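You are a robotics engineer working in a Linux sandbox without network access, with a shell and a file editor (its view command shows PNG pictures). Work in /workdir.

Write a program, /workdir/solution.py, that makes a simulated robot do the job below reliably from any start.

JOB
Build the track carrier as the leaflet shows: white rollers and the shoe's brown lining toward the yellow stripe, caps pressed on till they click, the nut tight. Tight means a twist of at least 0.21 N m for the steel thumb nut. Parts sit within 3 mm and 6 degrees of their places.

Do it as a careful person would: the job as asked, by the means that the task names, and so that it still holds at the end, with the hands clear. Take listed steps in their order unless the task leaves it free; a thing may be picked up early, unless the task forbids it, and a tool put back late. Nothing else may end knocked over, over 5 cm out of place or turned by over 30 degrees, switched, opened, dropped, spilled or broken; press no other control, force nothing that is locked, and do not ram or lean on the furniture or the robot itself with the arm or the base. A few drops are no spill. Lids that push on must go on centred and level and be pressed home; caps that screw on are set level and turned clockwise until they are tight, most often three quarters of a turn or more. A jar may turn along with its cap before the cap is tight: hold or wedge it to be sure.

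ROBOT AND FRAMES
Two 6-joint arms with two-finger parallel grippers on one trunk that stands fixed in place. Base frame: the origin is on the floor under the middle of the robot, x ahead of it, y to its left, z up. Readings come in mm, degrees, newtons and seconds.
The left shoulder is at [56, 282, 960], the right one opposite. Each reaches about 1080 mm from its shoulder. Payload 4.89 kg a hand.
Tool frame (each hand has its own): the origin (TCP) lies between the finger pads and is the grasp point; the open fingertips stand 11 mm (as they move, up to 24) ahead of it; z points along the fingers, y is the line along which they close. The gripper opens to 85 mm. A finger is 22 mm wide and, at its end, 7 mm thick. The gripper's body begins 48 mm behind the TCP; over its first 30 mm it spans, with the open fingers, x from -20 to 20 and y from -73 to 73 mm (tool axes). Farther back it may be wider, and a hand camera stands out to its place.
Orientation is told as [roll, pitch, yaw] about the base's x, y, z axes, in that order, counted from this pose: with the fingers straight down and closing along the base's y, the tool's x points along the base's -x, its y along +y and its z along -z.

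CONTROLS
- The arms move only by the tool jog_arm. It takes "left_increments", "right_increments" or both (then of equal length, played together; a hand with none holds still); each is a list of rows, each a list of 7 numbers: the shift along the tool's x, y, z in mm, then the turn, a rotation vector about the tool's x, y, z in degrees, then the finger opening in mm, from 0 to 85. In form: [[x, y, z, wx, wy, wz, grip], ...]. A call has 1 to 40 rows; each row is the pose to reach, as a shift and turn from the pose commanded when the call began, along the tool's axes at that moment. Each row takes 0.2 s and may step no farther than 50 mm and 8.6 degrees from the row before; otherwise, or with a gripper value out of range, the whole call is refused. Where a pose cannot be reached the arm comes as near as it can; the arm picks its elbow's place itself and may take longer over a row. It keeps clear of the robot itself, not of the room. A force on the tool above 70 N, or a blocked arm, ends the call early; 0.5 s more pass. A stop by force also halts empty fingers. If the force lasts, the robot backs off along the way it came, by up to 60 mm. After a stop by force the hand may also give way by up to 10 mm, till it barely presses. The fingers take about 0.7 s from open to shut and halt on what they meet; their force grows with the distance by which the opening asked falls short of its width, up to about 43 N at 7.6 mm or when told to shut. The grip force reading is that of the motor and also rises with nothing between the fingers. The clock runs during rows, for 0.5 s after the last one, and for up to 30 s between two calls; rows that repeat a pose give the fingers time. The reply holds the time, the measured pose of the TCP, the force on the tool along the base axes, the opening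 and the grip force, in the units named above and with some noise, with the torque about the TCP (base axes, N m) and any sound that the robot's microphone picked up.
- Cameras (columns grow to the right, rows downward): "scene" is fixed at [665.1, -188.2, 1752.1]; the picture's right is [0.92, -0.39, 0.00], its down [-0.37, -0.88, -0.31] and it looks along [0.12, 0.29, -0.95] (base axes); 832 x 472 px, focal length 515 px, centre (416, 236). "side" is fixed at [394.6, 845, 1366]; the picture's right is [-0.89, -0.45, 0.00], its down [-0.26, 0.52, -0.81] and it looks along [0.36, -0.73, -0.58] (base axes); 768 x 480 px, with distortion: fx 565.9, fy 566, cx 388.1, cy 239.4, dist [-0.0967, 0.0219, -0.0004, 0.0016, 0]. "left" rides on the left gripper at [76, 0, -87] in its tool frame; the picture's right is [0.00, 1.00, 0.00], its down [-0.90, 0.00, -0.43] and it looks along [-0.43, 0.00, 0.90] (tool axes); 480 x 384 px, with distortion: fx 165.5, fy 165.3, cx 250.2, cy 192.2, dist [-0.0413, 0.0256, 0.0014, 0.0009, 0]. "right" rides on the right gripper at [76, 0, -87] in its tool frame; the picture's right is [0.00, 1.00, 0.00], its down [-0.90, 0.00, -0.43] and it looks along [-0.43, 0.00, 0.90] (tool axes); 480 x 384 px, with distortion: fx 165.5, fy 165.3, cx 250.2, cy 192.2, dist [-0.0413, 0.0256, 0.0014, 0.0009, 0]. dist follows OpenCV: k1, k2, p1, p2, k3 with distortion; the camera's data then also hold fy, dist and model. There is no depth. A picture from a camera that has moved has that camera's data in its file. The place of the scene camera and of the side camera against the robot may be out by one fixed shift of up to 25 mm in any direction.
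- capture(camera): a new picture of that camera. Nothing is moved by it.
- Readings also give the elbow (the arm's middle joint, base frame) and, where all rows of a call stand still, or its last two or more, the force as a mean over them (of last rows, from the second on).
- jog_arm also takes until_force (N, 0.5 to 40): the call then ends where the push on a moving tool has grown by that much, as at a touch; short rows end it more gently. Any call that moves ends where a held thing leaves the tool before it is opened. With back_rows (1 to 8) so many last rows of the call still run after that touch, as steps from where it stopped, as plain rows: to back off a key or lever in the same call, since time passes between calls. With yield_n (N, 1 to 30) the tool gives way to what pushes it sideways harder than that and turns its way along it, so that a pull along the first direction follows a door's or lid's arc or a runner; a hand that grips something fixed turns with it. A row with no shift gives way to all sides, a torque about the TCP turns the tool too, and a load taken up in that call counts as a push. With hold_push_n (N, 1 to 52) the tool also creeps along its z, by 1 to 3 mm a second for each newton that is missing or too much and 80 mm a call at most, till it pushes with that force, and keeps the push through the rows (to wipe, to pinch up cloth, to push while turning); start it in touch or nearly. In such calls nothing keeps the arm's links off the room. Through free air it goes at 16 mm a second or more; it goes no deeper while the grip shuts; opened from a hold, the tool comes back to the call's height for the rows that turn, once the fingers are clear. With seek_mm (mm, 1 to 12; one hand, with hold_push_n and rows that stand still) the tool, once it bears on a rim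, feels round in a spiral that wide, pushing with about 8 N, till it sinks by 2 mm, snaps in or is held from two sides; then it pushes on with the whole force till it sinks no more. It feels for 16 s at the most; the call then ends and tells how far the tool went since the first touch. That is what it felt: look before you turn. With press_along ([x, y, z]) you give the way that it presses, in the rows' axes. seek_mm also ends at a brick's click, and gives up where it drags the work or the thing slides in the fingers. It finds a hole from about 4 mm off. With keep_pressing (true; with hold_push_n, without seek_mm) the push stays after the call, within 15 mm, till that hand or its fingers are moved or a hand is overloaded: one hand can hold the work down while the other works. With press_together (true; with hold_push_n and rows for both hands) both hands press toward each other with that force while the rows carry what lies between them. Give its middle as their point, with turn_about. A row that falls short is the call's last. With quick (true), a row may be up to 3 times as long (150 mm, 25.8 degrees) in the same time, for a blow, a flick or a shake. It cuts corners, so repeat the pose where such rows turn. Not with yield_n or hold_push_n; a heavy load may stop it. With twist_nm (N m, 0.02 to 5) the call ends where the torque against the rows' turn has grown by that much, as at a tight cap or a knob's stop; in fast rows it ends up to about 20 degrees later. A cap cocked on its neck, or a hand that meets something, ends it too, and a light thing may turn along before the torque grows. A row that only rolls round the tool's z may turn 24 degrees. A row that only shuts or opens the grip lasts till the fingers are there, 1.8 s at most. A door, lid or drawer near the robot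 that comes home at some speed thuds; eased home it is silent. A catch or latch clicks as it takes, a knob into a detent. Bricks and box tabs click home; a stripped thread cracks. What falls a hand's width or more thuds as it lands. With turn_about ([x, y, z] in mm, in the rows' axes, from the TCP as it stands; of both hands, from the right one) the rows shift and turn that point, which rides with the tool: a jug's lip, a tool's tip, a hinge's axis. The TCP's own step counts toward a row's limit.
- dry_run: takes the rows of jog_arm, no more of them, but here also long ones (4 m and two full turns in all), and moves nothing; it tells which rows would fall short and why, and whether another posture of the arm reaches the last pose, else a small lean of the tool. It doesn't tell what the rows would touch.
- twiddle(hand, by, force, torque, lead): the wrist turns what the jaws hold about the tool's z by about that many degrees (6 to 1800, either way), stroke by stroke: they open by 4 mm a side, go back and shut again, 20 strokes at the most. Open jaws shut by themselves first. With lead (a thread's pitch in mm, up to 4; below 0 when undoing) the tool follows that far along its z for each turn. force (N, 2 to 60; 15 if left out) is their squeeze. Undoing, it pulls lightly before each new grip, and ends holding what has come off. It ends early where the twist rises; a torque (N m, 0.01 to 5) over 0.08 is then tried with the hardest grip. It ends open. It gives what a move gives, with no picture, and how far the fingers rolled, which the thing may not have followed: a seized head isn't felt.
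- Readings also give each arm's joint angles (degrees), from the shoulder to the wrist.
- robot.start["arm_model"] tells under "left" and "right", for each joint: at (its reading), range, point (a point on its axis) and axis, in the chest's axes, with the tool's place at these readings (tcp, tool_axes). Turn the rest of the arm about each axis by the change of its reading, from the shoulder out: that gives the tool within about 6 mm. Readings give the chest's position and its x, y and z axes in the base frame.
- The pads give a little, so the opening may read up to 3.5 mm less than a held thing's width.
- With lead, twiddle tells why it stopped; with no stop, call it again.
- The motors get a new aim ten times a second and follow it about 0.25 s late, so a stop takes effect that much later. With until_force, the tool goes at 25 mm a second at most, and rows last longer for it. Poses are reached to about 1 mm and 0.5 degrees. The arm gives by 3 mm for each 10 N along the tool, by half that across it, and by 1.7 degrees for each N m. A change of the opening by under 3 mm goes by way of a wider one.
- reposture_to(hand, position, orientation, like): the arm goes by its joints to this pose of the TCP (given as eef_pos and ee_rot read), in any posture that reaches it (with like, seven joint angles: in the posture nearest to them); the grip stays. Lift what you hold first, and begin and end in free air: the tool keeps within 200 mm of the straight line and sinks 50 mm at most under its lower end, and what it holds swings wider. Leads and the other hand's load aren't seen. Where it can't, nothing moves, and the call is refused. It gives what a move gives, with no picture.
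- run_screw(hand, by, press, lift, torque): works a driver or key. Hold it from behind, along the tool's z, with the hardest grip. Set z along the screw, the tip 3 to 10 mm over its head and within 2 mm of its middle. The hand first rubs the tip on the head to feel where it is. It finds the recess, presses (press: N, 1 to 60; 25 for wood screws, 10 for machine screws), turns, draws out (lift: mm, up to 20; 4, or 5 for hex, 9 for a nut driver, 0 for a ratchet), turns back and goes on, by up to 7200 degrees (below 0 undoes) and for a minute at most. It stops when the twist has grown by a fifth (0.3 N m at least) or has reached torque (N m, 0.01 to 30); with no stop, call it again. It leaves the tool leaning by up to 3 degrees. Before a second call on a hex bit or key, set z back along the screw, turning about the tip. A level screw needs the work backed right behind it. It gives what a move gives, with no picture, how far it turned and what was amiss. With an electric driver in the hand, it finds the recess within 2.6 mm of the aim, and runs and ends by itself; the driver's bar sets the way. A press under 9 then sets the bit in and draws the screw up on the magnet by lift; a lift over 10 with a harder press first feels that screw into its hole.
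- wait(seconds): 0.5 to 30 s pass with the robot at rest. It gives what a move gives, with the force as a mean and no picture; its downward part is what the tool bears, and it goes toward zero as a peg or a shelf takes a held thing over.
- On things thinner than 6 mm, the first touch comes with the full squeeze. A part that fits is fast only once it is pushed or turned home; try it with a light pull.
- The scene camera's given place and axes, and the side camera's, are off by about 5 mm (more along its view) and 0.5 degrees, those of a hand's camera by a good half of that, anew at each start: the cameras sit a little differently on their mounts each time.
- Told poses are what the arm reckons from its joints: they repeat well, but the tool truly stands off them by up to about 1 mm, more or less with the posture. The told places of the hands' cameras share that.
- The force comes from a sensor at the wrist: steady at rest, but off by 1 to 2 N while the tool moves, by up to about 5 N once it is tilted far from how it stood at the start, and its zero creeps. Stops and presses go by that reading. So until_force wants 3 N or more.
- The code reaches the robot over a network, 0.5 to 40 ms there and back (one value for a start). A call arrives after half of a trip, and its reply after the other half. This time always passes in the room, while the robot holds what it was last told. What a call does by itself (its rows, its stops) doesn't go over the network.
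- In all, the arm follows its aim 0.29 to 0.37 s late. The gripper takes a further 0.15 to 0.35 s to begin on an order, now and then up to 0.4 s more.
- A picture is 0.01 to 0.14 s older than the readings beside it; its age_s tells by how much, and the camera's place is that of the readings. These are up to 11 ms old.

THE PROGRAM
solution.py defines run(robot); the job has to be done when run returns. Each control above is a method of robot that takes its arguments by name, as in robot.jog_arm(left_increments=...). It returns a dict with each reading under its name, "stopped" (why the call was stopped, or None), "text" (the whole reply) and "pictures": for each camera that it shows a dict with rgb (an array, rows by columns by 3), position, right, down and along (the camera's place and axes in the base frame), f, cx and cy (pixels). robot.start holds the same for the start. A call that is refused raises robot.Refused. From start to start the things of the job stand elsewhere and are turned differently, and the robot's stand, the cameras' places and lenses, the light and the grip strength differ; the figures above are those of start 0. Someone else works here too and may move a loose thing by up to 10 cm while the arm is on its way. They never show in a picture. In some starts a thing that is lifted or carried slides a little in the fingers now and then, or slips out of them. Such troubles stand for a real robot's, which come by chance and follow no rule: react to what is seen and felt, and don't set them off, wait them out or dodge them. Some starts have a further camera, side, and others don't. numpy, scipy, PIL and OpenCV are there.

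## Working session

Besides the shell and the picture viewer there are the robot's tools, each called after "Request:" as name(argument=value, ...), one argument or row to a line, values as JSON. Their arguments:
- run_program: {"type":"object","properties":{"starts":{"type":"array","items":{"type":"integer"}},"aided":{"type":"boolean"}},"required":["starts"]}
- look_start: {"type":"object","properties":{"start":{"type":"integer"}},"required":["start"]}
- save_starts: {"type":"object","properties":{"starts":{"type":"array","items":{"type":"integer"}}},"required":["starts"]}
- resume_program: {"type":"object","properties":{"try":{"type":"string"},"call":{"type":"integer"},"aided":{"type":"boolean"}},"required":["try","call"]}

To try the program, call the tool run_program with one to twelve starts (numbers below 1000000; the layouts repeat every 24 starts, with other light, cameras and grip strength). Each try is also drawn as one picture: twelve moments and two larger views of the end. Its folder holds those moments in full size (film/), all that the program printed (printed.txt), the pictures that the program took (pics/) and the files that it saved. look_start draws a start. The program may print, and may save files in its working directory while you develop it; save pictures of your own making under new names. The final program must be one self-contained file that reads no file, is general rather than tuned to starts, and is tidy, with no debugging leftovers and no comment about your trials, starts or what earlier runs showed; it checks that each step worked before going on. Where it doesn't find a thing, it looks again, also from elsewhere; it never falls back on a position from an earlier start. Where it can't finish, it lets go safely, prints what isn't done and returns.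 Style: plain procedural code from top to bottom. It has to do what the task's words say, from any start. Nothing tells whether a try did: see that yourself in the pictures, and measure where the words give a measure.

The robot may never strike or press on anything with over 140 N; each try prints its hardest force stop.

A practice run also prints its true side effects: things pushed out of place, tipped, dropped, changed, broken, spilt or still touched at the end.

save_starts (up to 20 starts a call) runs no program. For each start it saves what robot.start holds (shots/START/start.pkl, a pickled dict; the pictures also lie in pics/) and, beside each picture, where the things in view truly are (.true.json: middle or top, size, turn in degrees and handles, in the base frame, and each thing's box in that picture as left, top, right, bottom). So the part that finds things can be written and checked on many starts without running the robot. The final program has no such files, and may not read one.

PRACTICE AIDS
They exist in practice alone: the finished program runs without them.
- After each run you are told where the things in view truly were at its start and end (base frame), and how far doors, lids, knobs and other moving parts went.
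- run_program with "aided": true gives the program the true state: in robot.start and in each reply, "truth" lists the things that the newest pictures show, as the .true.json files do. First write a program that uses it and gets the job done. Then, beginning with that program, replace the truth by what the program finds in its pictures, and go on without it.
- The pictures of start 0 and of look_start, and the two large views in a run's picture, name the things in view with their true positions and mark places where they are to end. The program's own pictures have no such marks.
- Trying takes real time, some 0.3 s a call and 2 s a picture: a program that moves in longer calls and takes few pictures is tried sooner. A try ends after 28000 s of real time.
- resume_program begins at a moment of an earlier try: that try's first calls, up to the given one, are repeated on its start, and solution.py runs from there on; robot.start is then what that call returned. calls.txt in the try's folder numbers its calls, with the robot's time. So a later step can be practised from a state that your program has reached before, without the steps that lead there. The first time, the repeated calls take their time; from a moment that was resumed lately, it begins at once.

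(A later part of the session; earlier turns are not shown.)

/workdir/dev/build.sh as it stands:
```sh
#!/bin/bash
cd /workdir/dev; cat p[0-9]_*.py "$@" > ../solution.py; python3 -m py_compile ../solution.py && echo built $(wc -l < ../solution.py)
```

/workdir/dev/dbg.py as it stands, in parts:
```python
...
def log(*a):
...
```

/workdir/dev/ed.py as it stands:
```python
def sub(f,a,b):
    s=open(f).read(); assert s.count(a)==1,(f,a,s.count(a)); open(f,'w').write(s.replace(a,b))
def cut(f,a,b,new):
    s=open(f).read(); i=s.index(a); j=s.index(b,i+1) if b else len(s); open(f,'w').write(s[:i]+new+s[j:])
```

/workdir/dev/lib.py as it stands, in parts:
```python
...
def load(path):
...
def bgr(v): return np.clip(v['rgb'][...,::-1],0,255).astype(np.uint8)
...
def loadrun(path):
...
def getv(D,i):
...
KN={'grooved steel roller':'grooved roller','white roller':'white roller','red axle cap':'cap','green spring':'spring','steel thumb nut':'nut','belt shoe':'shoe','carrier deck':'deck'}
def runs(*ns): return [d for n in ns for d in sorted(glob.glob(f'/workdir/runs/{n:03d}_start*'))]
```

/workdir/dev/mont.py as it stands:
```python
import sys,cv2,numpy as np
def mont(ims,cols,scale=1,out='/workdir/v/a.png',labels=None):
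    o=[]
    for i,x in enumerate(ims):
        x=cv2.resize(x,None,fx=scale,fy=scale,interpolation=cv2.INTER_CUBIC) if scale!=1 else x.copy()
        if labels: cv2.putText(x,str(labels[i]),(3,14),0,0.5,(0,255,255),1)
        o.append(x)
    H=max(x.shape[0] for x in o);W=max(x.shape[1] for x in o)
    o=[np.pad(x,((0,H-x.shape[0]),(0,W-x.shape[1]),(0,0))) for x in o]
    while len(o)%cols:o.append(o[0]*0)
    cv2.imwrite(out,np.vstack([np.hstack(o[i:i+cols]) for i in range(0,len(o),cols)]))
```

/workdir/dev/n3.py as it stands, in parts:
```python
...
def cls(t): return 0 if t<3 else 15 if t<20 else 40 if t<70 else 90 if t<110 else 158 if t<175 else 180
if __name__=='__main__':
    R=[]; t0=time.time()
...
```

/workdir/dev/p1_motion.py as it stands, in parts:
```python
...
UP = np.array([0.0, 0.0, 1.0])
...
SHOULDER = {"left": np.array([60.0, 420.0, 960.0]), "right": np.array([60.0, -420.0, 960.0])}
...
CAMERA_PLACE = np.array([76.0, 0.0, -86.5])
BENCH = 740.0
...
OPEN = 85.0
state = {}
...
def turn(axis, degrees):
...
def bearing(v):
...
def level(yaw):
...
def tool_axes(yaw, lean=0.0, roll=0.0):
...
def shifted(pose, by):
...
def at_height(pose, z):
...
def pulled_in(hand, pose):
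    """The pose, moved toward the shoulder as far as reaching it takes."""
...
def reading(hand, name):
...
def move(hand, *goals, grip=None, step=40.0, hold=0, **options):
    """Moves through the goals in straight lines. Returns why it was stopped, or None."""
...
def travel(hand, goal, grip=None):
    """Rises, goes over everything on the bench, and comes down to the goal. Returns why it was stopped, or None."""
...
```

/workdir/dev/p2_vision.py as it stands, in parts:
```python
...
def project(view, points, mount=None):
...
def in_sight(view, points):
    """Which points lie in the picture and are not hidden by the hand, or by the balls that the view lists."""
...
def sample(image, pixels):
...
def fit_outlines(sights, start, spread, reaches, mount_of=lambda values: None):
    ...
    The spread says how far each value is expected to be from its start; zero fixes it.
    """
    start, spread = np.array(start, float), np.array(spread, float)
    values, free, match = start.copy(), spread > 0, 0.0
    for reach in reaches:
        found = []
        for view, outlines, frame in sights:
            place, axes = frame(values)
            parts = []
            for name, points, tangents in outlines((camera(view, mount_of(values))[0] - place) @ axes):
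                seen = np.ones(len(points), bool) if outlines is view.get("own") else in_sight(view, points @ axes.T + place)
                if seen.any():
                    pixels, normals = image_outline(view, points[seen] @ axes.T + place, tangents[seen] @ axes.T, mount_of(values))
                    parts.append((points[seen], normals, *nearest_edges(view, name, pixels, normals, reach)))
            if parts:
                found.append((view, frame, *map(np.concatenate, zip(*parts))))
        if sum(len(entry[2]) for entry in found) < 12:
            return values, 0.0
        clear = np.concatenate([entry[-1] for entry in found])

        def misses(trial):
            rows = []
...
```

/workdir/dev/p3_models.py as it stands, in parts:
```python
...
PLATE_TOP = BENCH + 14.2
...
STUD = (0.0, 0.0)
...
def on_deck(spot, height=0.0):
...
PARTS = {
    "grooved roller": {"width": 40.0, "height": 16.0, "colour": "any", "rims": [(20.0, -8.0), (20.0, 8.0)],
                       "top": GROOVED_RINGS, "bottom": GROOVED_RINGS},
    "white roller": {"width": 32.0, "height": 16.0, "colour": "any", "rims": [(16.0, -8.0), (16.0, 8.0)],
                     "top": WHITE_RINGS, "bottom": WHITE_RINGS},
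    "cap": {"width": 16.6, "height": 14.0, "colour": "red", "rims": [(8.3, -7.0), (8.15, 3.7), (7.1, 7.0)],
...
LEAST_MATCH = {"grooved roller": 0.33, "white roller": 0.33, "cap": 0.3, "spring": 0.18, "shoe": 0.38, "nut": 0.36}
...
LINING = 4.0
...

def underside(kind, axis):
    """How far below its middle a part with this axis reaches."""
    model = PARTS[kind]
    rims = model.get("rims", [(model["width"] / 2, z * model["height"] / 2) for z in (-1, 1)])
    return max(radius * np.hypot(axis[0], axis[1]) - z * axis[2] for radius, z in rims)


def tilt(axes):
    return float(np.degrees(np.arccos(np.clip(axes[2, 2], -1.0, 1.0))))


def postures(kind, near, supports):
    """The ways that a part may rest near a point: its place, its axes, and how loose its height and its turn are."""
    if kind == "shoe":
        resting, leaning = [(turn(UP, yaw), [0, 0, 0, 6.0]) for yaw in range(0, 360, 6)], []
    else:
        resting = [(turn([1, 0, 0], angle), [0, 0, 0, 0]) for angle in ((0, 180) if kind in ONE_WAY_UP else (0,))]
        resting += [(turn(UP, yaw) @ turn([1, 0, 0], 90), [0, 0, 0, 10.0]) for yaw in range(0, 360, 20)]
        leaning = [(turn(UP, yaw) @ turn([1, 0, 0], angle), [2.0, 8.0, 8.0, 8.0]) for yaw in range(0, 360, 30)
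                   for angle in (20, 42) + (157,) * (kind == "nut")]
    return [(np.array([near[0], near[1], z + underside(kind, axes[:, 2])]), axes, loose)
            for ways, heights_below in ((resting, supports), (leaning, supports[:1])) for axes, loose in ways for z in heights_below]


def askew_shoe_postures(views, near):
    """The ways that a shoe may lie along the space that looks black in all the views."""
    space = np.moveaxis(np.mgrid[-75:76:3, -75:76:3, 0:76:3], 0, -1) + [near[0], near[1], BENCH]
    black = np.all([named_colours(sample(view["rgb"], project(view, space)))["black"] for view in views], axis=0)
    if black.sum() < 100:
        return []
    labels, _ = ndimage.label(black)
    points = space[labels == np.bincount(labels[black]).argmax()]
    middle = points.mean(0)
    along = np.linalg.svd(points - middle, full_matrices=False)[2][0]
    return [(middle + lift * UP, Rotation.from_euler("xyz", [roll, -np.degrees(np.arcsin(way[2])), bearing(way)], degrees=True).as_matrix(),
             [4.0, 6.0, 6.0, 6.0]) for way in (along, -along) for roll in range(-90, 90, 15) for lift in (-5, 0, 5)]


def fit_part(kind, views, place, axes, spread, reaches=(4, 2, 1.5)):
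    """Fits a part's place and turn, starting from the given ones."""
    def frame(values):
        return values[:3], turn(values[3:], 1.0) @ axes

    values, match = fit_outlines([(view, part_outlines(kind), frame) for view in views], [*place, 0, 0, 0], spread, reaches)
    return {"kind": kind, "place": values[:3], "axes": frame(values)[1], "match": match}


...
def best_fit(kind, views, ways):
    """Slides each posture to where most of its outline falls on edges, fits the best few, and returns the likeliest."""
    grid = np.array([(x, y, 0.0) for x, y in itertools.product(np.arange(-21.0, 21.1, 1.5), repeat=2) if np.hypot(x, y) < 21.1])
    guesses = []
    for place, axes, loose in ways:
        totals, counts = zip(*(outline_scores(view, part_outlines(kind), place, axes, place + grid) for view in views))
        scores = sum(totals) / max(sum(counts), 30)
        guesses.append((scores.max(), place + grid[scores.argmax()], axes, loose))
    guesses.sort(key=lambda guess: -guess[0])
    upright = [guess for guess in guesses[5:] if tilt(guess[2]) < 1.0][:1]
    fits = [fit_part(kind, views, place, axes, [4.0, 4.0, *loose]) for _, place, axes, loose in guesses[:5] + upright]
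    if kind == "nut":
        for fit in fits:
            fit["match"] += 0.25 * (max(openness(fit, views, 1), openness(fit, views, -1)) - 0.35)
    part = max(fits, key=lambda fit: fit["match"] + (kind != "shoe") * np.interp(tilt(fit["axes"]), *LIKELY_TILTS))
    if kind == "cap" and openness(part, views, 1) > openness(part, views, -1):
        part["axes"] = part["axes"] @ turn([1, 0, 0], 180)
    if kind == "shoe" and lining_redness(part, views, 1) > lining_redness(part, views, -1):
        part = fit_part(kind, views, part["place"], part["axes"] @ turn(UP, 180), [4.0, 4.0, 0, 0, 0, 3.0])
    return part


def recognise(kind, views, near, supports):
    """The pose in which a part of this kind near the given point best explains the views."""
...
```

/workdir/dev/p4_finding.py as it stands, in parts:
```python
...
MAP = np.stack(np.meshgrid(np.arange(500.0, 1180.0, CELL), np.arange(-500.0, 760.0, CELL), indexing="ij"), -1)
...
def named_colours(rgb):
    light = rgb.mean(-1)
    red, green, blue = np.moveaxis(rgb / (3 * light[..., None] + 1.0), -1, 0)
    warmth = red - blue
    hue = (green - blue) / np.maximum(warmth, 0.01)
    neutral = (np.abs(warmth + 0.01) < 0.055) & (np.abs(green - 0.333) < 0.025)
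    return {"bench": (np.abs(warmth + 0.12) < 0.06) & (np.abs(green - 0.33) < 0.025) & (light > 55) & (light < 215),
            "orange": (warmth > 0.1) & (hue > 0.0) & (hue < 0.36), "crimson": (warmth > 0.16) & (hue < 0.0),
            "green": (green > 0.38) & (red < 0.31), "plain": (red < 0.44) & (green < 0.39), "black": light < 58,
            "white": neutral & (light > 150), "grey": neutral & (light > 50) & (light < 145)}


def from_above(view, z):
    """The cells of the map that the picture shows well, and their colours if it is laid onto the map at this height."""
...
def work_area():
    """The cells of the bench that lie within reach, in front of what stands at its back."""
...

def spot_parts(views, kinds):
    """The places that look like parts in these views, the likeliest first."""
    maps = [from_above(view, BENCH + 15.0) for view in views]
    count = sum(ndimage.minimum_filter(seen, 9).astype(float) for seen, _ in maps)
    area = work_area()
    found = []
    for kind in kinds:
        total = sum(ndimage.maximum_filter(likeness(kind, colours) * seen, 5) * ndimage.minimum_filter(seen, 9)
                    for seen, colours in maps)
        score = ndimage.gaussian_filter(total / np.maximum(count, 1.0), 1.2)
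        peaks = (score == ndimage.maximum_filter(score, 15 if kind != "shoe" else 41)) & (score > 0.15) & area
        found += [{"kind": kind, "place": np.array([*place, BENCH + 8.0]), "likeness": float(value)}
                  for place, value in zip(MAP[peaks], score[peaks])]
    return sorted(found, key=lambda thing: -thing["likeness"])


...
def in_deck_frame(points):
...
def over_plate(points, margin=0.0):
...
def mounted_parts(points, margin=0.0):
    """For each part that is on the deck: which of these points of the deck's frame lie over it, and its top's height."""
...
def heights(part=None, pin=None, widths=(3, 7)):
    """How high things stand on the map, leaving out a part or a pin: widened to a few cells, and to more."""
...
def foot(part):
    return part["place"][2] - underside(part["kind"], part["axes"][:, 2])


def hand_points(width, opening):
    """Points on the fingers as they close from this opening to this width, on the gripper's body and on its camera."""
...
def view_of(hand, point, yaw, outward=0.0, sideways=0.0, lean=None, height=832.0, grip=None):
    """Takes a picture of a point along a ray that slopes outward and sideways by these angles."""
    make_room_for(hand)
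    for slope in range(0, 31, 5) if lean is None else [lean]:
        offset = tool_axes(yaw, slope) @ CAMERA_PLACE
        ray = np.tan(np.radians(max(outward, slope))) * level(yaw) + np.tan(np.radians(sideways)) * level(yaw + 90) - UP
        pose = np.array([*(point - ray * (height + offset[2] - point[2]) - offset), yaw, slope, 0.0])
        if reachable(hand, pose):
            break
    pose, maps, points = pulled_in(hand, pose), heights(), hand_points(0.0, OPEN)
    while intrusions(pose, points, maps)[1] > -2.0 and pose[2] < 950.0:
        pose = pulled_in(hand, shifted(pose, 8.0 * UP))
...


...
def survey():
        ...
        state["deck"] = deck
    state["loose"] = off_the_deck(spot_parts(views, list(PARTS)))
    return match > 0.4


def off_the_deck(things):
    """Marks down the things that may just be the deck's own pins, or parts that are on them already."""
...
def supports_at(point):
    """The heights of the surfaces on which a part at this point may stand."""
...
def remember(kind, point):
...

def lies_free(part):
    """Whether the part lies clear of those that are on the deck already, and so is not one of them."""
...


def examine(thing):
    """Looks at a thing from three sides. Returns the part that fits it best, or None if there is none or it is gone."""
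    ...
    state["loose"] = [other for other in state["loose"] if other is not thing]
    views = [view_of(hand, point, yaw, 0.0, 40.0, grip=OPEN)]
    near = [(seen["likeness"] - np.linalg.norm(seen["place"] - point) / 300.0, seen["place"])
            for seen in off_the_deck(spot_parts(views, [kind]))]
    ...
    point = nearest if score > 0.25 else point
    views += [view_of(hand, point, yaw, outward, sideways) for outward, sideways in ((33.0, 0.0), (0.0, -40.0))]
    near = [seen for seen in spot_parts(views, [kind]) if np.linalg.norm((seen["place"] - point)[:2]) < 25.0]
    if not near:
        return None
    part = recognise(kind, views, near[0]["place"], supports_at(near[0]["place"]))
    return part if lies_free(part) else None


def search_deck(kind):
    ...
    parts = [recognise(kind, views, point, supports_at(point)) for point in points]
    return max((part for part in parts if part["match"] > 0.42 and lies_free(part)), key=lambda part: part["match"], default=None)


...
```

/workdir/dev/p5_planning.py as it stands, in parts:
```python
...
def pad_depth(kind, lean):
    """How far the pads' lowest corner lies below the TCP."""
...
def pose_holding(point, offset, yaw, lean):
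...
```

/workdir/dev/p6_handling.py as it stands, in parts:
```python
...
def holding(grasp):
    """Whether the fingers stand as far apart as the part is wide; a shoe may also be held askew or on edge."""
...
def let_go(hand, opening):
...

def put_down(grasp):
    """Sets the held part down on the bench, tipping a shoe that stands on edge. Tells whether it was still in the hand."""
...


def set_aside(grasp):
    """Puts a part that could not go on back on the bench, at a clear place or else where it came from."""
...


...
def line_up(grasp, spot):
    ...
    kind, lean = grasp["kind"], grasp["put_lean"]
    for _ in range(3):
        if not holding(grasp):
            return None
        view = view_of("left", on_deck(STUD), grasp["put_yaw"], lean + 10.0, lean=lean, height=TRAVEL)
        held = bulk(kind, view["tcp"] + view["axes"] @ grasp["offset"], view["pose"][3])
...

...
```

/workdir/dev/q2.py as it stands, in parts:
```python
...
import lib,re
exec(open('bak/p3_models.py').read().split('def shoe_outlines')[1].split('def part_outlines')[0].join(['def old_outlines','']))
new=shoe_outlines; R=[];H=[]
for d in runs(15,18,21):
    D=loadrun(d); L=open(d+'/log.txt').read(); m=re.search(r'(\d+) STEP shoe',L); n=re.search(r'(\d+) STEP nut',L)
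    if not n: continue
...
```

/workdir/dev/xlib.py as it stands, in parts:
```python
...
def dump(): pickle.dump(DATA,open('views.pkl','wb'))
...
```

View /workdir/v/b.png

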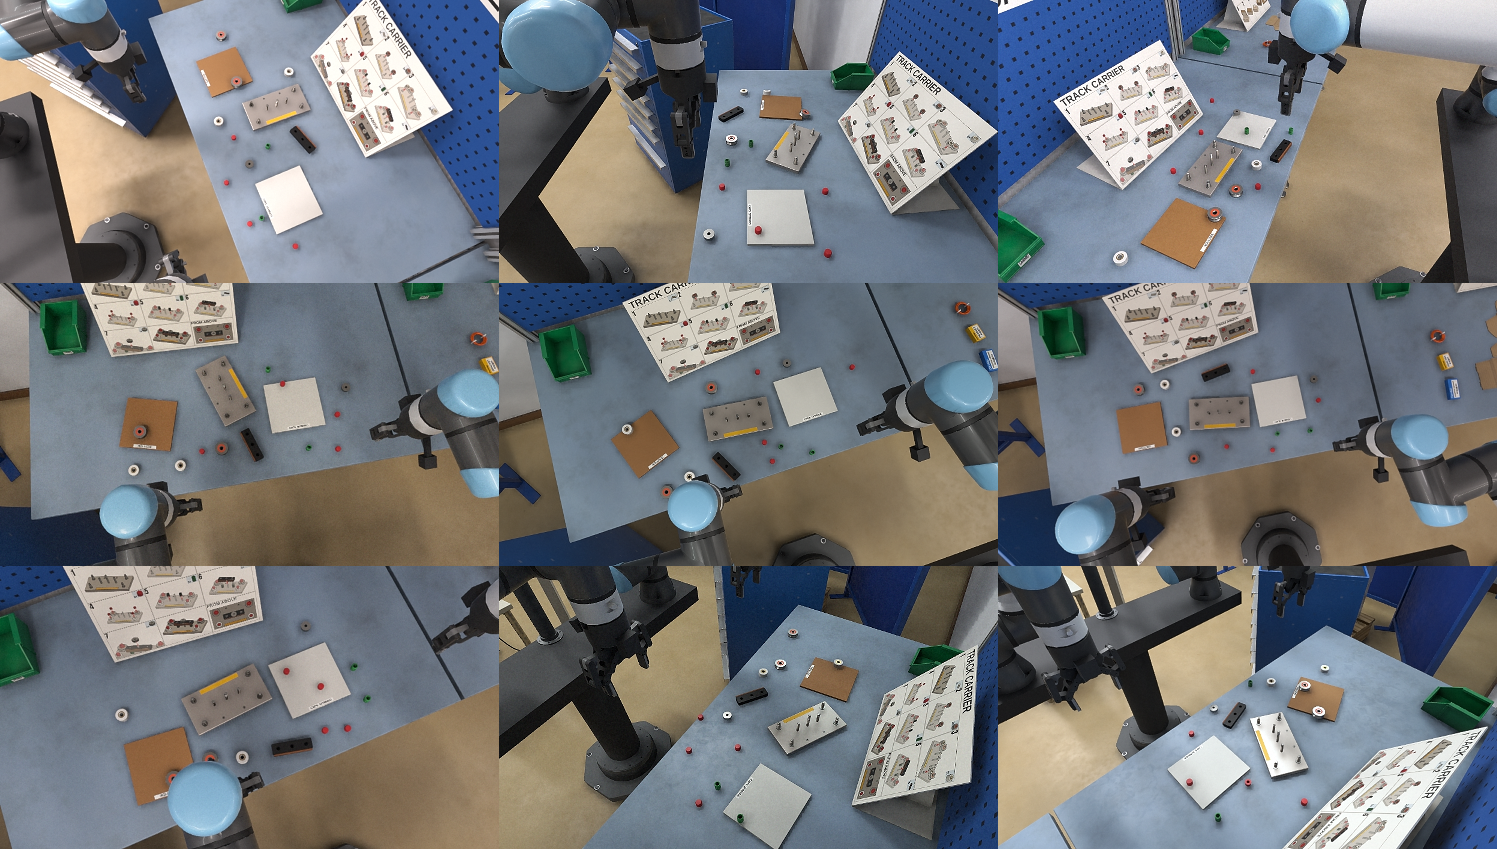

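```bash
cd /workdir/dev; mkdir -p bak2; cp p[1-6]_*.py bak2/; python3 - <<'E'
from ed import *
# underside with the lining
cut('p3_models.py','def underside(kind, axis):','def tilt(axes):','''def underside(kind, up):
    """How far a part reaches below its middle, where this direction of its frame points up."""
    model = PARTS[kind]
    rims = model.get("rims", [(model["width"] / 2, z * model["height"] / 2) for z in (-1, 1)])
    return max(radius * np.hypot(up[0], up[1]) - z * up[2] for radius, z in rims) + (kind == "shoe") * LINING / 2 * up[1]


''')
sub('p3_models.py','''        resting, leaning = [(turn(UP, yaw), [0, 0, 0, 6.0]) for yaw in range(0, 360, 6)], []
''','''        resting = [(turn(UP, yaw), [0, 0, 0, 6.0]) for yaw in range(0, 360, 6)]
        resting += [(turn(UP, yaw) @ turn([1, 0, 0], angle), [0, 0, 0, 6.0]) for yaw in range(0, 180, 6) for angle in (-90, 90)]
        leaning = []
''')
sub('p3_models.py','z + underside(kind, axes[:, 2])]','z + underside(kind, axes[2])]')
sub('p4_finding.py','underside(part["kind"], part["axes"][:, 2])','underside(part["kind"], part["axes"][2])')
# mask by what is mounted
sub('p3_models.py','''        scores = sum(totals) / max(sum(counts), 30)
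''','''        scores = sum(totals) / max(sum(counts), 30) * lies_free(place + grid)
''')
sub('p3_models.py','''    if kind == "shoe" and lining_redness''','''    if kind == "shoe" and tilt(part["axes"]) < 60.0 and lining_redness''')
cut('p4_finding.py','def lies_free(part):','def examine(thing):','''def lies_free(places):
    """Which of these middles of parts lie clear of the parts on the deck, and so are not one of those."""
    free = np.ones(places.shape[:-1], bool)
    for over, top in mounted_parts(in_deck_frame(places), 5.0):
        free &= ~over | (places[..., 2] > PLATE_TOP + top + 3.0)
    return free


''')
sub('p4_finding.py','return part if lies_free(part) else None','return part if lies_free(part["place"]) else None')
sub('p4_finding.py','''    return max((part for part in parts if part["match"] > 0.42 and lies_free(part)), key=lambda part: part["match"], default=None)''',
'''    parts = [part for part in parts if part["match"] > 0.42 and lies_free(part["place"])]
    return max(parts, key=lambda part: part["match"], default=None)''')
# raised things
sub('p4_finding.py','''def spot_parts(views, kinds):
    """The places that look like parts in these views, the likeliest first."""
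    maps = [from_above(view, BENCH + 15.0) for view in views]''','''def spot_parts(views, kinds, height=15.0):
    """The places that look like parts at this height over the bench, the likeliest first."""
    maps = [from_above(view, BENCH + height) for view in views]''')
sub('p4_finding.py','''    near = [seen for seen in spot_parts(views, [kind]) if np.linalg.norm((seen["place"] - point)[:2]) < 25.0]
    if not near:
        return None
    part = recognise(kind, views, near[0]["place"], supports_at(near[0]["place"]))
    return part if lies_free(part["place"]) else None
''','''    parts = []
    for height, within in [(15.0, 25.0)] + [(32.0, 45.0), (50.0, 60.0)] * bool(over_plate(point, 30.0)):
        near = [seen["place"] for seen in spot_parts(views, [kind], height) if np.linalg.norm((seen["place"] - point)[:2]) < within]
        parts += [recognise(kind, views, place, supports_at(place)) for place in near[:1]]
    return max((part for part in parts if lies_free(part["place"])), key=lambda part: part["match"], default=None)
''')
# keep inside the bench's end
sub('p4_finding.py','''    pose, maps, points = pulled_in(hand, pose), heights(), hand_points(0.0, OPEN)
''','''    pose[1] = min(pose[1], state["bench_end"] - 30.0)
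    pose, maps, points = pulled_in(hand, pose), heights(), hand_points(0.0, OPEN)
''')
sub('p4_finding.py','''    state["loose"] = off_the_deck(spot_parts(views, list(PARTS)))
''','''    state["loose"] = off_the_deck(spot_parts(views, list(PARTS)))
    state["bench_end"] = MAP[work_area()][:, 1].max(initial=SHOULDER["left"][1])
''')
# pushing over
cut('p6_handling.py','def put_down(grasp):','def set_aside(grasp):','''def push_over(hand):
    """Lays a shoe flat that stands on edge between the fingers: they open, and one pushes against its top."""
    move(hand, grip=PARTS["shoe"]["width"] + 12.0, hold=1)
    pose = state[hand]["pose"]
    pose = at_height(pose, BENCH + 23.0 + pad_depth("shoe", pose[4]))
    ways = [shifted(pose, 38.0 * level(pose[3] + side)) for side in (-90.0, 90.0)]
    move(hand, pose, min(ways, key=lambda way: np.linalg.norm(way[:3] - SHOULDER[hand])), step=6.0, until_force=15.0)


def put_down(grasp):
    """Sets the held part down on the bench. Tells whether it was still in the hand."""
    hand = grasp["hand"]
    pose = pose_holding(grasp["place"] + grasp["height"] * UP, grasp["offset"], grasp["put_yaw"], grasp["put_lean"])
    if holding(grasp):
        travel(hand, shifted(pose, (28.0 if grasp["kind"] == "shoe" else 14.0) * UP))
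    arrived = holding(grasp)
    if arrived:
        move(hand, shifted(pose, -1.0 * UP), step=2.5, until_force=4.0)
        remember(grasp["kind"], grasp["place"] + 8.0 * UP)
        if grasp["kind"] == "shoe" and reading(hand, "opening") < 24.0:
            push_over(hand)
    let_go(hand, grasp["width"] + 12.0)
    return arrived


''')
sub('p6_handling.py','''    for _ in range(3):
        if not holding(grasp):
            return None
        view = view_of("left", on_deck(STUD)''','''    for _ in range(3):
        if abs(reading("left", "opening") - grasp["width"]) > 2.6:
            return None
        view = view_of("left", on_deck(STUD)''')
E
cat > r1.py <<'E'
# replays the examine() calls of logged runs offline, for things that truly were near the looked-at point
from lib import *
import re,sys
def cases(d,kinds,maxn=4):
    D=loadrun(d); L=open(d+'/log.txt').read().split('\n'); done=[]; cur=None; at={}
    for l in L:
        m=re.match(r'\s*\d+ STEP (.*) \((.*), (.*)\)',l)
        if m:
            if cur: done=done+[cur]
            cur=(m.group(1),(float(m.group(2)),float(m.group(3))))
        m=re.match(r'\s*\d+\s+(seen|REJECTED) ([a-z ]+) \[.*# (\d+)',l)
        if m: at[int(m.group(3))]=(m.group(2),done)
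    cov=np.full(MAP.shape[:2],2); out=[]; last={}
    for i in range(len(D)):
        if not at or i>max(at)+2: break
        if 'view_of' not in D[i][0] and 'survey' not in D[i][0]: continue
        v=getv(D,i); seen,colours=from_above(v,BENCH); cov[seen]=np.where(colours["bench"][seen],0,cov[seen]+1)
        if i-2 in at and at[i-2][0] in kinds:
            kind,done=at[i-2]; state['deck']=v['deck']; v=getv(D,i-1)
            # the point that the second view aimed at
            R=tool_axes(*v['pose'][3:]); eye=v['pose'][:3]+R@CAMERA_PLACE
            point=eye+(np.tan(np.radians(33))*level(v['pose'][3])-UP)*(eye[2]-748)
            T=[t for j in (i,i-1,i-2) for t in D[j][2] if KN.get(t['name'])==kind and np.linalg.norm((np.array(t['centre'])-point)[:2])<70]
            state['done']=done
            T=[t for t in T if lies_free(np.array(t['centre'],float))]
            if not T: continue
            t=min(T,key=lambda t:np.linalg.norm((np.array(t['centre'])-point)[:2]))
            odd=t['tilt']>2 or over_plate(np.array(t['centre'],float),10)
            key=(kind,*np.round(np.array(t['centre'])/4))
            if odd and last.get(key,0)<2:
                last[key]=last.get(key,0)+1
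                out.append(dict(run=d[-12:],i=i-2,kind=kind,done=done,deck=v['deck'],cov=np.minimum(cov,3).astype(np.int8),point=point,t=t,D=[D[j] for j in (i-2,i-1,i)]))
    return out
if __name__=='__main__':
    out=[]
    for d in runs(22,23):
        try: out+=cases(d,list(PARTS))
        except Exception as e: print(d,repr(e))
    pickle.dump(out,open('odd.pkl','wb')); print(len(out),[(k,sum(c['kind']==k for c in out)) for k in PARTS])
E
timeout 560 python3 r1.py
```

```text
180 [('grooved roller', 5), ('white roller', 1), ('cap', 22), ('spring', 5), ('shoe', 37), ('nut', 110)]
```

```bash
cd /workdir/dev; ./build.sh dbg.py; grep -n "push_over\|bench_end\|lies_free" p*.py | cut -c1-140; cat > r2.py <<'E'
from lib import *
import sys
from multiprocessing import Pool
O=pickle.load(open('odd.pkl','rb'))
def one(n):
    global view_of
    c=O[n]; V=[getv(c['D'],j) for j in range(3)]; it=iter(V)
    state.update(deck=c['deck'],done=c['done'],covered=c['cov'].astype(int),loose=[])
    import lib
    lib.view_of=lambda *a,**k: next(it)
    t0=time.time(); p=lib.examine({'kind':c['kind'],'place':c['point']}); t=c['t']
    s=f"{n} {c['run'][-8:]} {c['kind'][:6]:6} z{t['centre'][2]:.0f} t{t['tilt']:3} {'D' if over_plate(np.array(t['centre'],float)) else '-'} "
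    if p is None: return s+'NONE',c['kind'],0
    e=np.linalg.norm(p['place']-t['centre']); ok=p['match']>LEAST_MATCH[c['kind']]
    res=(1 if e<4.5 else -1) if ok else 0
    return s+f"m{p['match']:.2f} t{tilt(p['axes']):3.0f} e{e:4.1f} {['rej','ok','WRONG'][res]} {time.time()-t0:.0f}s",c['kind'],res
if __name__=='__main__':
    ks=sys.argv[1].split(','); N=[n for n,c in enumerate(O) if c['kind'].split()[-1] in ks]
    with Pool(2) as P: R=P.map(one,N,1)
    if len(sys.argv)<3: print('\n'.join(r[0] for r in R))
    else: print('\n'.join(r[0] for r in R if r[2]!=1))
    print({v:sum(r[2]==v for r in R) for v in (1,0,-1)})
E
OMP_NUM_THREADS=1 timeout 560 python3 r2.py shoe
```

```text
built 1625
p3_models.py:246:        scores = sum(totals) / max(sum(counts), 30) * lies_free(place + grid)
p4_finding.py:196:    pose[1] = min(pose[1], state["bench_end"] - 30.0)
p4_finding.py:230:    state["bench_end"] = MAP[work_area()][:, 1].max(initial=SHOULDER["left"][1])
p4_finding.py:293:def lies_free(places):
p4_finding.py:318:    return max((part for part in parts if lies_free(part["place"])), key=lambda part: part["match"], default=None)
p4_finding.py:327:    parts = [part for part in parts if part["match"] > 0.42 and lies_free(part["place"])]
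p6_handling.py:63:def push_over(hand):
p6_handling.py:83:            push_over(hand)
107 start265 shoe   z771 t 48 D m0.16 t  0 e10.3 rej 2s
108 start265 shoe   z771 t 48 D m0.18 t  0 e24.0 rej 2s
110 start266 shoe   z796 t  3 D m0.61 t  4 e 2.1 ok 5s
111 start266 shoe   z796 t  3 D m0.21 t  0 e37.7 rej 2s
117 start268 shoe   z770 t 90 D m0.39 t 90 e 2.3 ok 6s
118 start268 shoe   z770 t 90 D m0.41 t 90 e 2.3 ok 6s
119 start268 shoe   z756 t 90 - m0.51 t 90 e 2.3 ok 2s
120 start268 shoe   z756 t 90 - m0.53 t 90 e 2.2 ok 2s
126 start270 shoe   z780 t 22 D m0.65 t 22 e 2.3 ok 8s
127 start270 shoe   z781 t 23 D m0.23 t  0 e23.3 rej 5s
128 start270 shoe   z781 t 23 D m0.26 t  0 e10.4 rej 7s
133 start272 shoe   z761 t180 D m0.57 t  0 e 1.1 ok 4s
134 start272 shoe   z747 t180 - m0.59 t  0 e 2.4 ok 2s
135 start272 shoe   z770 t 90 D m0.61 t 90 e 2.5 ok 6s
136 start272 shoe   z747 t180 - m0.62 t  0 e 2.0 ok 2s
137 start272 shoe   z747 t180 - m0.60 t  0 e 1.2 ok 2s
141 start275 shoe   z747 t180 - m0.72 t  0 e 1.4 ok 2s
142 start275 shoe   z779 t139 D m0.36 t 45 e19.6 rej 8s
143 start275 shoe   z779 t139 D m0.27 t 47 e13.9 rej 7s
144 start275 shoe   z747 t180 - m0.71 t  0 e 2.4 ok 2s
145 start275 shoe   z747 t180 - m0.69 t  0 e 2.3 ok 2s
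151 start276 shoe   z770 t 90 D m0.45 t 90 e 2.3 ok 6s
152 start276 shoe   z770 t 90 D m0.47 t 90 e 2.3 ok 4s
153 start276 shoe   z756 t 90 - m0.66 t 90 e 2.0 ok 2s
154 start276 shoe   z756 t 90 - m0.68 t 90 e 2.2 ok 2s
155 start276 shoe   z756 t 90 - m0.69 t 90 e 2.1 ok 2s
156 start276 shoe   z756 t 90 - m0.69 t 90 e 2.2 ok 2s
157 start276 shoe   z756 t 90 - m0.76 t 90 e 2.1 ok 1s
158 start276 shoe   z756 t 90 - m0.60 t 90 e 2.1 ok 2s
159 start276 shoe   z756 t 90 - m0.69 t 90 e 2.2 ok 2s
160 start276 shoe   z747 t180 - m0.82 t  0 e 1.4 ok 2s
171 start281 shoe   z770 t 90 D m0.37 t 90 e 2.3 rej 4s
172 start281 shoe   z770 t 90 D m0.43 t 91 e 3.9 ok 7s
173 start281 shoe   z756 t 90 - m0.44 t 90 e 2.5 ok 3s
174 start281 shoe   z756 t 90 - m0.50 t 90 e 2.2 ok 2s
175 start281 shoe   z756 t 90 - m0.38 t 90 e 2.4 rej 3s
176 start281 shoe   z756 t 90 - m0.41 t 90 e 2.4 ok 3s
{1: 28, 0: 9, -1: 0}
```

```bash
cd /workdir/dev; python3 - <<'E'
from lib import *
O=pickle.load(open('odd.pkl','rb'))
ims=[];L=[]
for n in (107,111,127,142,175):
    c=O[n]
    for j in range(3):
        v=getv(c['D'],j); p=project(v,np.array(c['t']['centre'],float))
        im=cv2.getRectSubPix(bgr(v),(240,150),(float(p[0]),float(p[1]))); ims.append(im); L.append(f"{n} {np.round(c['t']['centre']-c['point'])}")
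mont(ims,3,1.7,labels=L)
E
```

```text
(no output)
```

View /workdir/v/a.png

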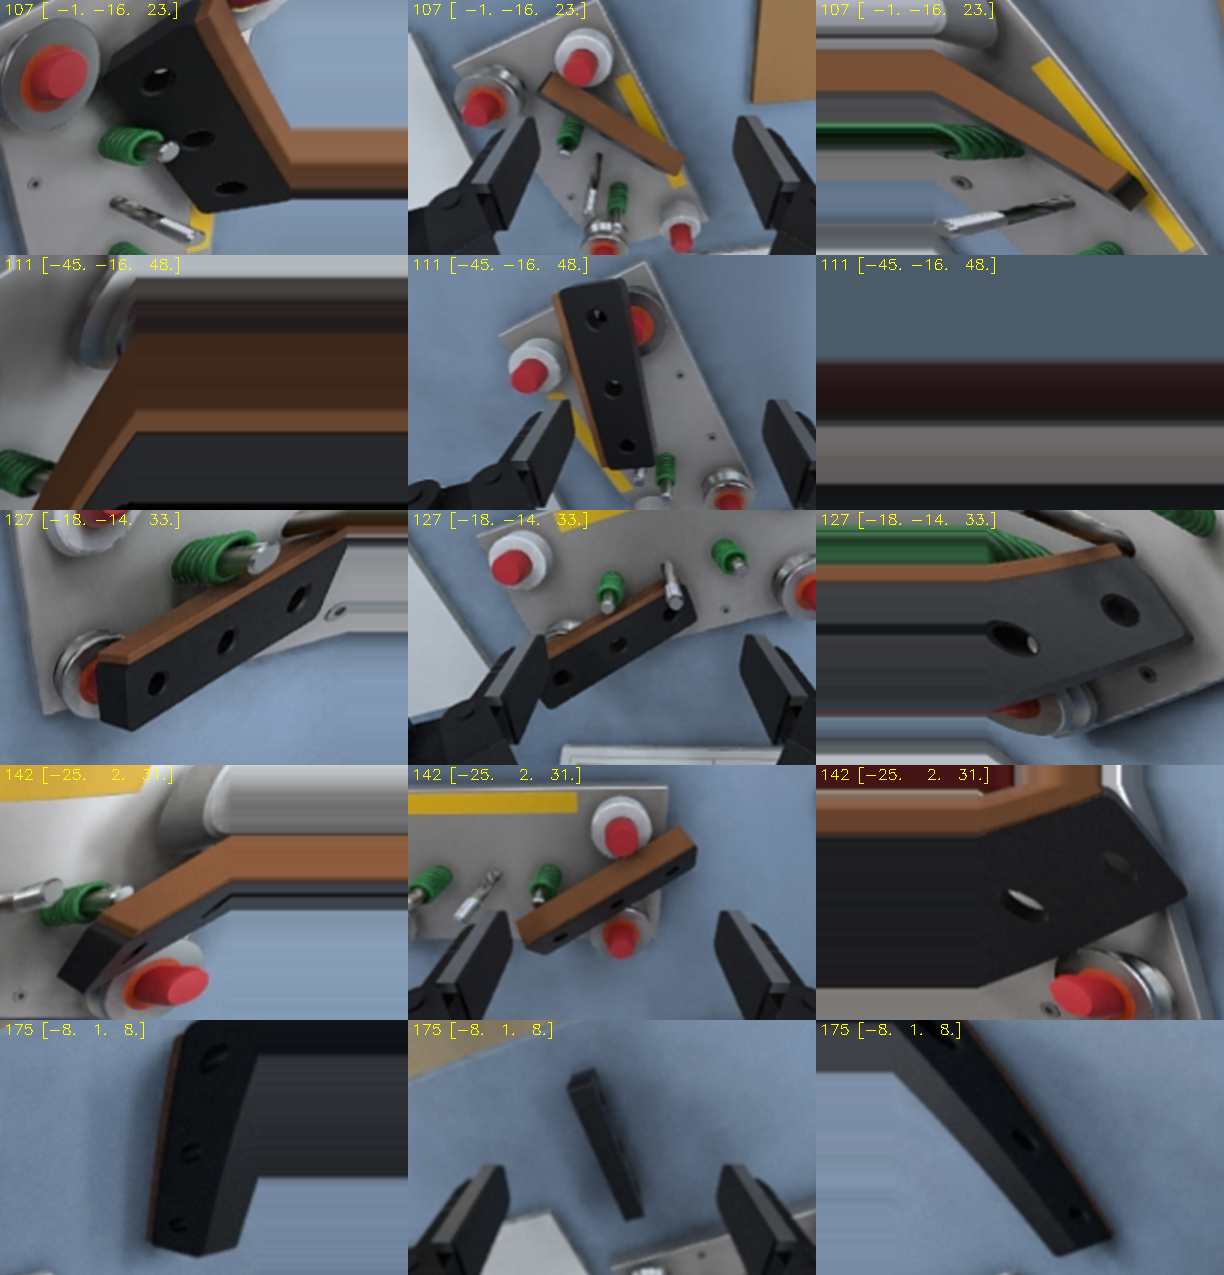

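```bash
cd /workdir/dev; python3 - <<'E'
from ed import *
cut('p3_models.py','def askew_shoe_postures(views, near):','def fit_part(','''def askew_shoe_postures(views, near):
    """The ways that a shoe may lie along the space that has its colours in all the views."""
    space = np.moveaxis(np.mgrid[-75:76:3, -75:76:3, 0:76:3], 0, -1) + [near[0], near[1], BENCH]
    seen = [in_sight(view, space) for view in views]
    colours = [named_colours(sample(view["rgb"], project(view, space))) for view in views]
    solid = np.all([~shown | colour["dark"] | colour["brown"] for shown, colour in zip(seen, colours)], axis=0) & (sum(seen) > 1)
    solid = ndimage.binary_opening(solid)
    if solid.sum() < 100:
        return []
    labels, _ = ndimage.label(solid)
    points = space[labels == np.bincount(labels[solid]).argmax()]
    along = np.linalg.svd(points - points.mean(0), full_matrices=False)[2][0]
    turns = [[roll, -np.degrees(np.arcsin(way[2])), bearing(way)] for way in (along, -along) for roll in range(-90, 90, 15)]
    return [(points.mean(0) + lift * UP, axes, [4.0, 6.0, 6.0, 6.0])
            for axes in Rotation.from_euler("xyz", turns, degrees=True).as_matrix() for lift in (-5, 0, 5)]


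''')
sub('p4_finding.py','''"black": light < 58,
''','''"black": light < 58,
            "dark": (light < 76) & (green < 0.38), "brown": (warmth > 0.18) & (hue > 0.25) & (hue < 0.47),
''')
sub('p4_finding.py','''    views = [view_of(hand, point, yaw, 0.0, 40.0, grip=OPEN)]
''','''    outward, sideways, height = (20.0, 28.0, 865.0) if kind == "shoe" else (0.0, 40.0, 832.0)
    views = [view_of(hand, point, yaw, outward, sideways, height=height, grip=OPEN)]
''')
sub('p4_finding.py','''    views += [view_of(hand, point, yaw, outward, sideways) for outward, sideways in ((33.0, 0.0), (0.0, -40.0))]
''','''    views += [view_of(hand, point, yaw, *slopes, height=height) for slopes in ((33.0, 0.0), (outward, -sideways))]
''')
sub('p4_finding.py','''    for height, within in [(15.0, 25.0)] + [(32.0, 45.0), (50.0, 60.0)] * bool(over_plate(point, 30.0)):
        near = [seen["place"] for seen in spot_parts(views, [kind], height) if''','''    for raised, within in [(15.0, 25.0)] + [(32.0, 45.0), (50.0, 60.0)] * bool(over_plate(point, 30.0)):
        near = [seen["place"] for seen in spot_parts(views, [kind], raised) if''')
E
OMP_NUM_THREADS=1 timeout 280 python3 r2.py shoe x; OMP_NUM_THREADS=1 timeout 280 python3 r2.py roller,cap,spring
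```

```text
111 start266 shoe   z796 t  3 D m0.21 t  0 e37.7 rej 2s
127 start270 shoe   z781 t 23 D m0.38 t 27 e11.1 rej 6s
128 start270 shoe   z781 t 23 D m0.26 t  0 e10.4 rej 7s
171 start281 shoe   z770 t 90 D m0.37 t 90 e 2.3 rej 4s
175 start281 shoe   z756 t 90 - m0.38 t 90 e 2.4 rej 3s
{1: 32, 0: 5, -1: 0}
104 start265 cap    z761 t  0 D m0.52 t  0 e 0.5 ok 1s
105 start265 cap    z761 t180 D m0.54 t180 e 0.4 ok 2s
106 start265 cap    z748 t 90 - m0.62 t 90 e 1.3 ok 1s
109 start266 spring z766 t  0 D m0.41 t  0 e 0.9 ok 2s
112 start268 cap    z761 t  0 D m0.46 t  0 e 0.4 ok 1s
113 start268 cap    z748 t 90 - m0.52 t 90 e 2.3 ok 1s
114 start268 cap    z748 t 90 - m0.64 t 90 e 1.4 ok 1s
115 start268 cap    z781 t 90 D m0.45 t 90 e 0.6 ok 2s
116 start268 spring z762 t 90 D m0.37 t 90 e 0.8 ok 2s
121 start270 cap    z747 t180 - m0.52 t180 e 1.3 ok 1s
122 start270 cap    z749 t 90 - m0.66 t 90 e 1.1 ok 1s
123 start270 cap    z747 t180 - m0.72 t180 e 1.6 ok 1s
124 start270 cap    z749 t 90 - m0.69 t 90 e 1.1 ok 1s
125 start270 cap    z749 t 90 - m0.66 t 90 e 1.1 ok 1s
129 start272 groove z762 t  0 D m0.65 t  0 e 1.7 ok 2s
130 start272 white  z762 t  0 D m0.52 t  0 e 1.9 ok 3s
131 start272 cap    z763 t 90 D m0.53 t 90 e 2.0 ok 2s
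132 start272 spring z766 t  0 D m0.40 t  0 e 2.0 ok 2s
140 start275 cap    z761 t  0 D m0.52 t  0 e 0.8 ok 1s
148 start276 groove z756 t152 - m0.64 t 27 e 1.1 ok 3s
149 start276 groove z748 t180 - m0.75 t  0 e 0.3 ok 1s
150 start276 cap    z761 t  0 D m0.70 t  0 e 1.1 ok 2s
163 start279 groove z754 t 18 - m0.75 t 18 e 0.6 ok 1s
164 start279 groove z762 t  0 D m0.65 t  0 e 0.3 ok 2s
165 start279 cap    z747 t180 - m0.65 t180 e 0.4 ok 1s
166 start279 cap    z749 t 90 - m0.56 t 90 e 0.8 ok 1s
167 start279 cap    z749 t 90 - m0.65 t 90 e 0.9 ok 1s
168 start279 spring z762 t 90 D m0.23 t 90 e 0.6 ok 2s
169 start279 spring z762 t 90 D m0.23 t 90 e 0.6 ok 2s
170 start281 cap    z761 t  0 D m0.56 t  0 e 1.4 ok 1s
177 start284 cap    z780 t  0 D m0.55 t  0 e 0.8 ok 1s
178 start284 cap    z780 t  0 D m0.49 t  0 e 0.3 ok 2s
179 start284 cap    z780 t  0 D m0.50 t  0 e 0.3 ok 2s
{1: 33, 0: 0, -1: 0}
```

```bash
cd /workdir/dev; OMP_NUM_THREADS=1 timeout 570 python3 r2.py nut x
```

```text
0 start169 nut    z752 t 45 - m0.24 t 23 e22.7 rej 1s
10 start169 nut    z754 t 90 - m0.38 t160 e31.8 WRONG 1s
77 start214 nut    z754 t 90 - m0.27 t 90 e 1.1 rej 1s
79 start214 nut    z750 t 34 - NONE
97 start241 nut    z752 t 48 - NONE
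138 start272 nut    z768 t 91 D m0.27 t 14 e28.9 rej 3s
139 start272 nut    z768 t 91 D m0.26 t 43 e 2.3 rej 3s
146 start275 nut    z768 t 90 D m0.32 t 90 e61.2 rej 2s
{1: 102, 0: 7, -1: 1}
```

```bash
cd /workdir/dev; cat > r3.py <<'E'
from lib import *
O=pickle.load(open('odd.pkl','rb'))
ims=[];L=[]
for n in map(int,sys.argv[1].split(',')):
    c=O[n]
    for j in range(3):
        v=getv(c['D'],j); p=project(v,np.array(c['t']['centre'],float))
        im=cv2.getRectSubPix(bgr(v),(100,70),(float(p[0]),float(p[1]))); ims.append(im); L.append(f"{n} {np.round(c['t']['centre']-c['point'])} {p.round()}")
mont(ims,6,2.4,labels=L)
E
python3 r3.py 0,10,77,79,97,138,139,146
```

```text
(no output)
```

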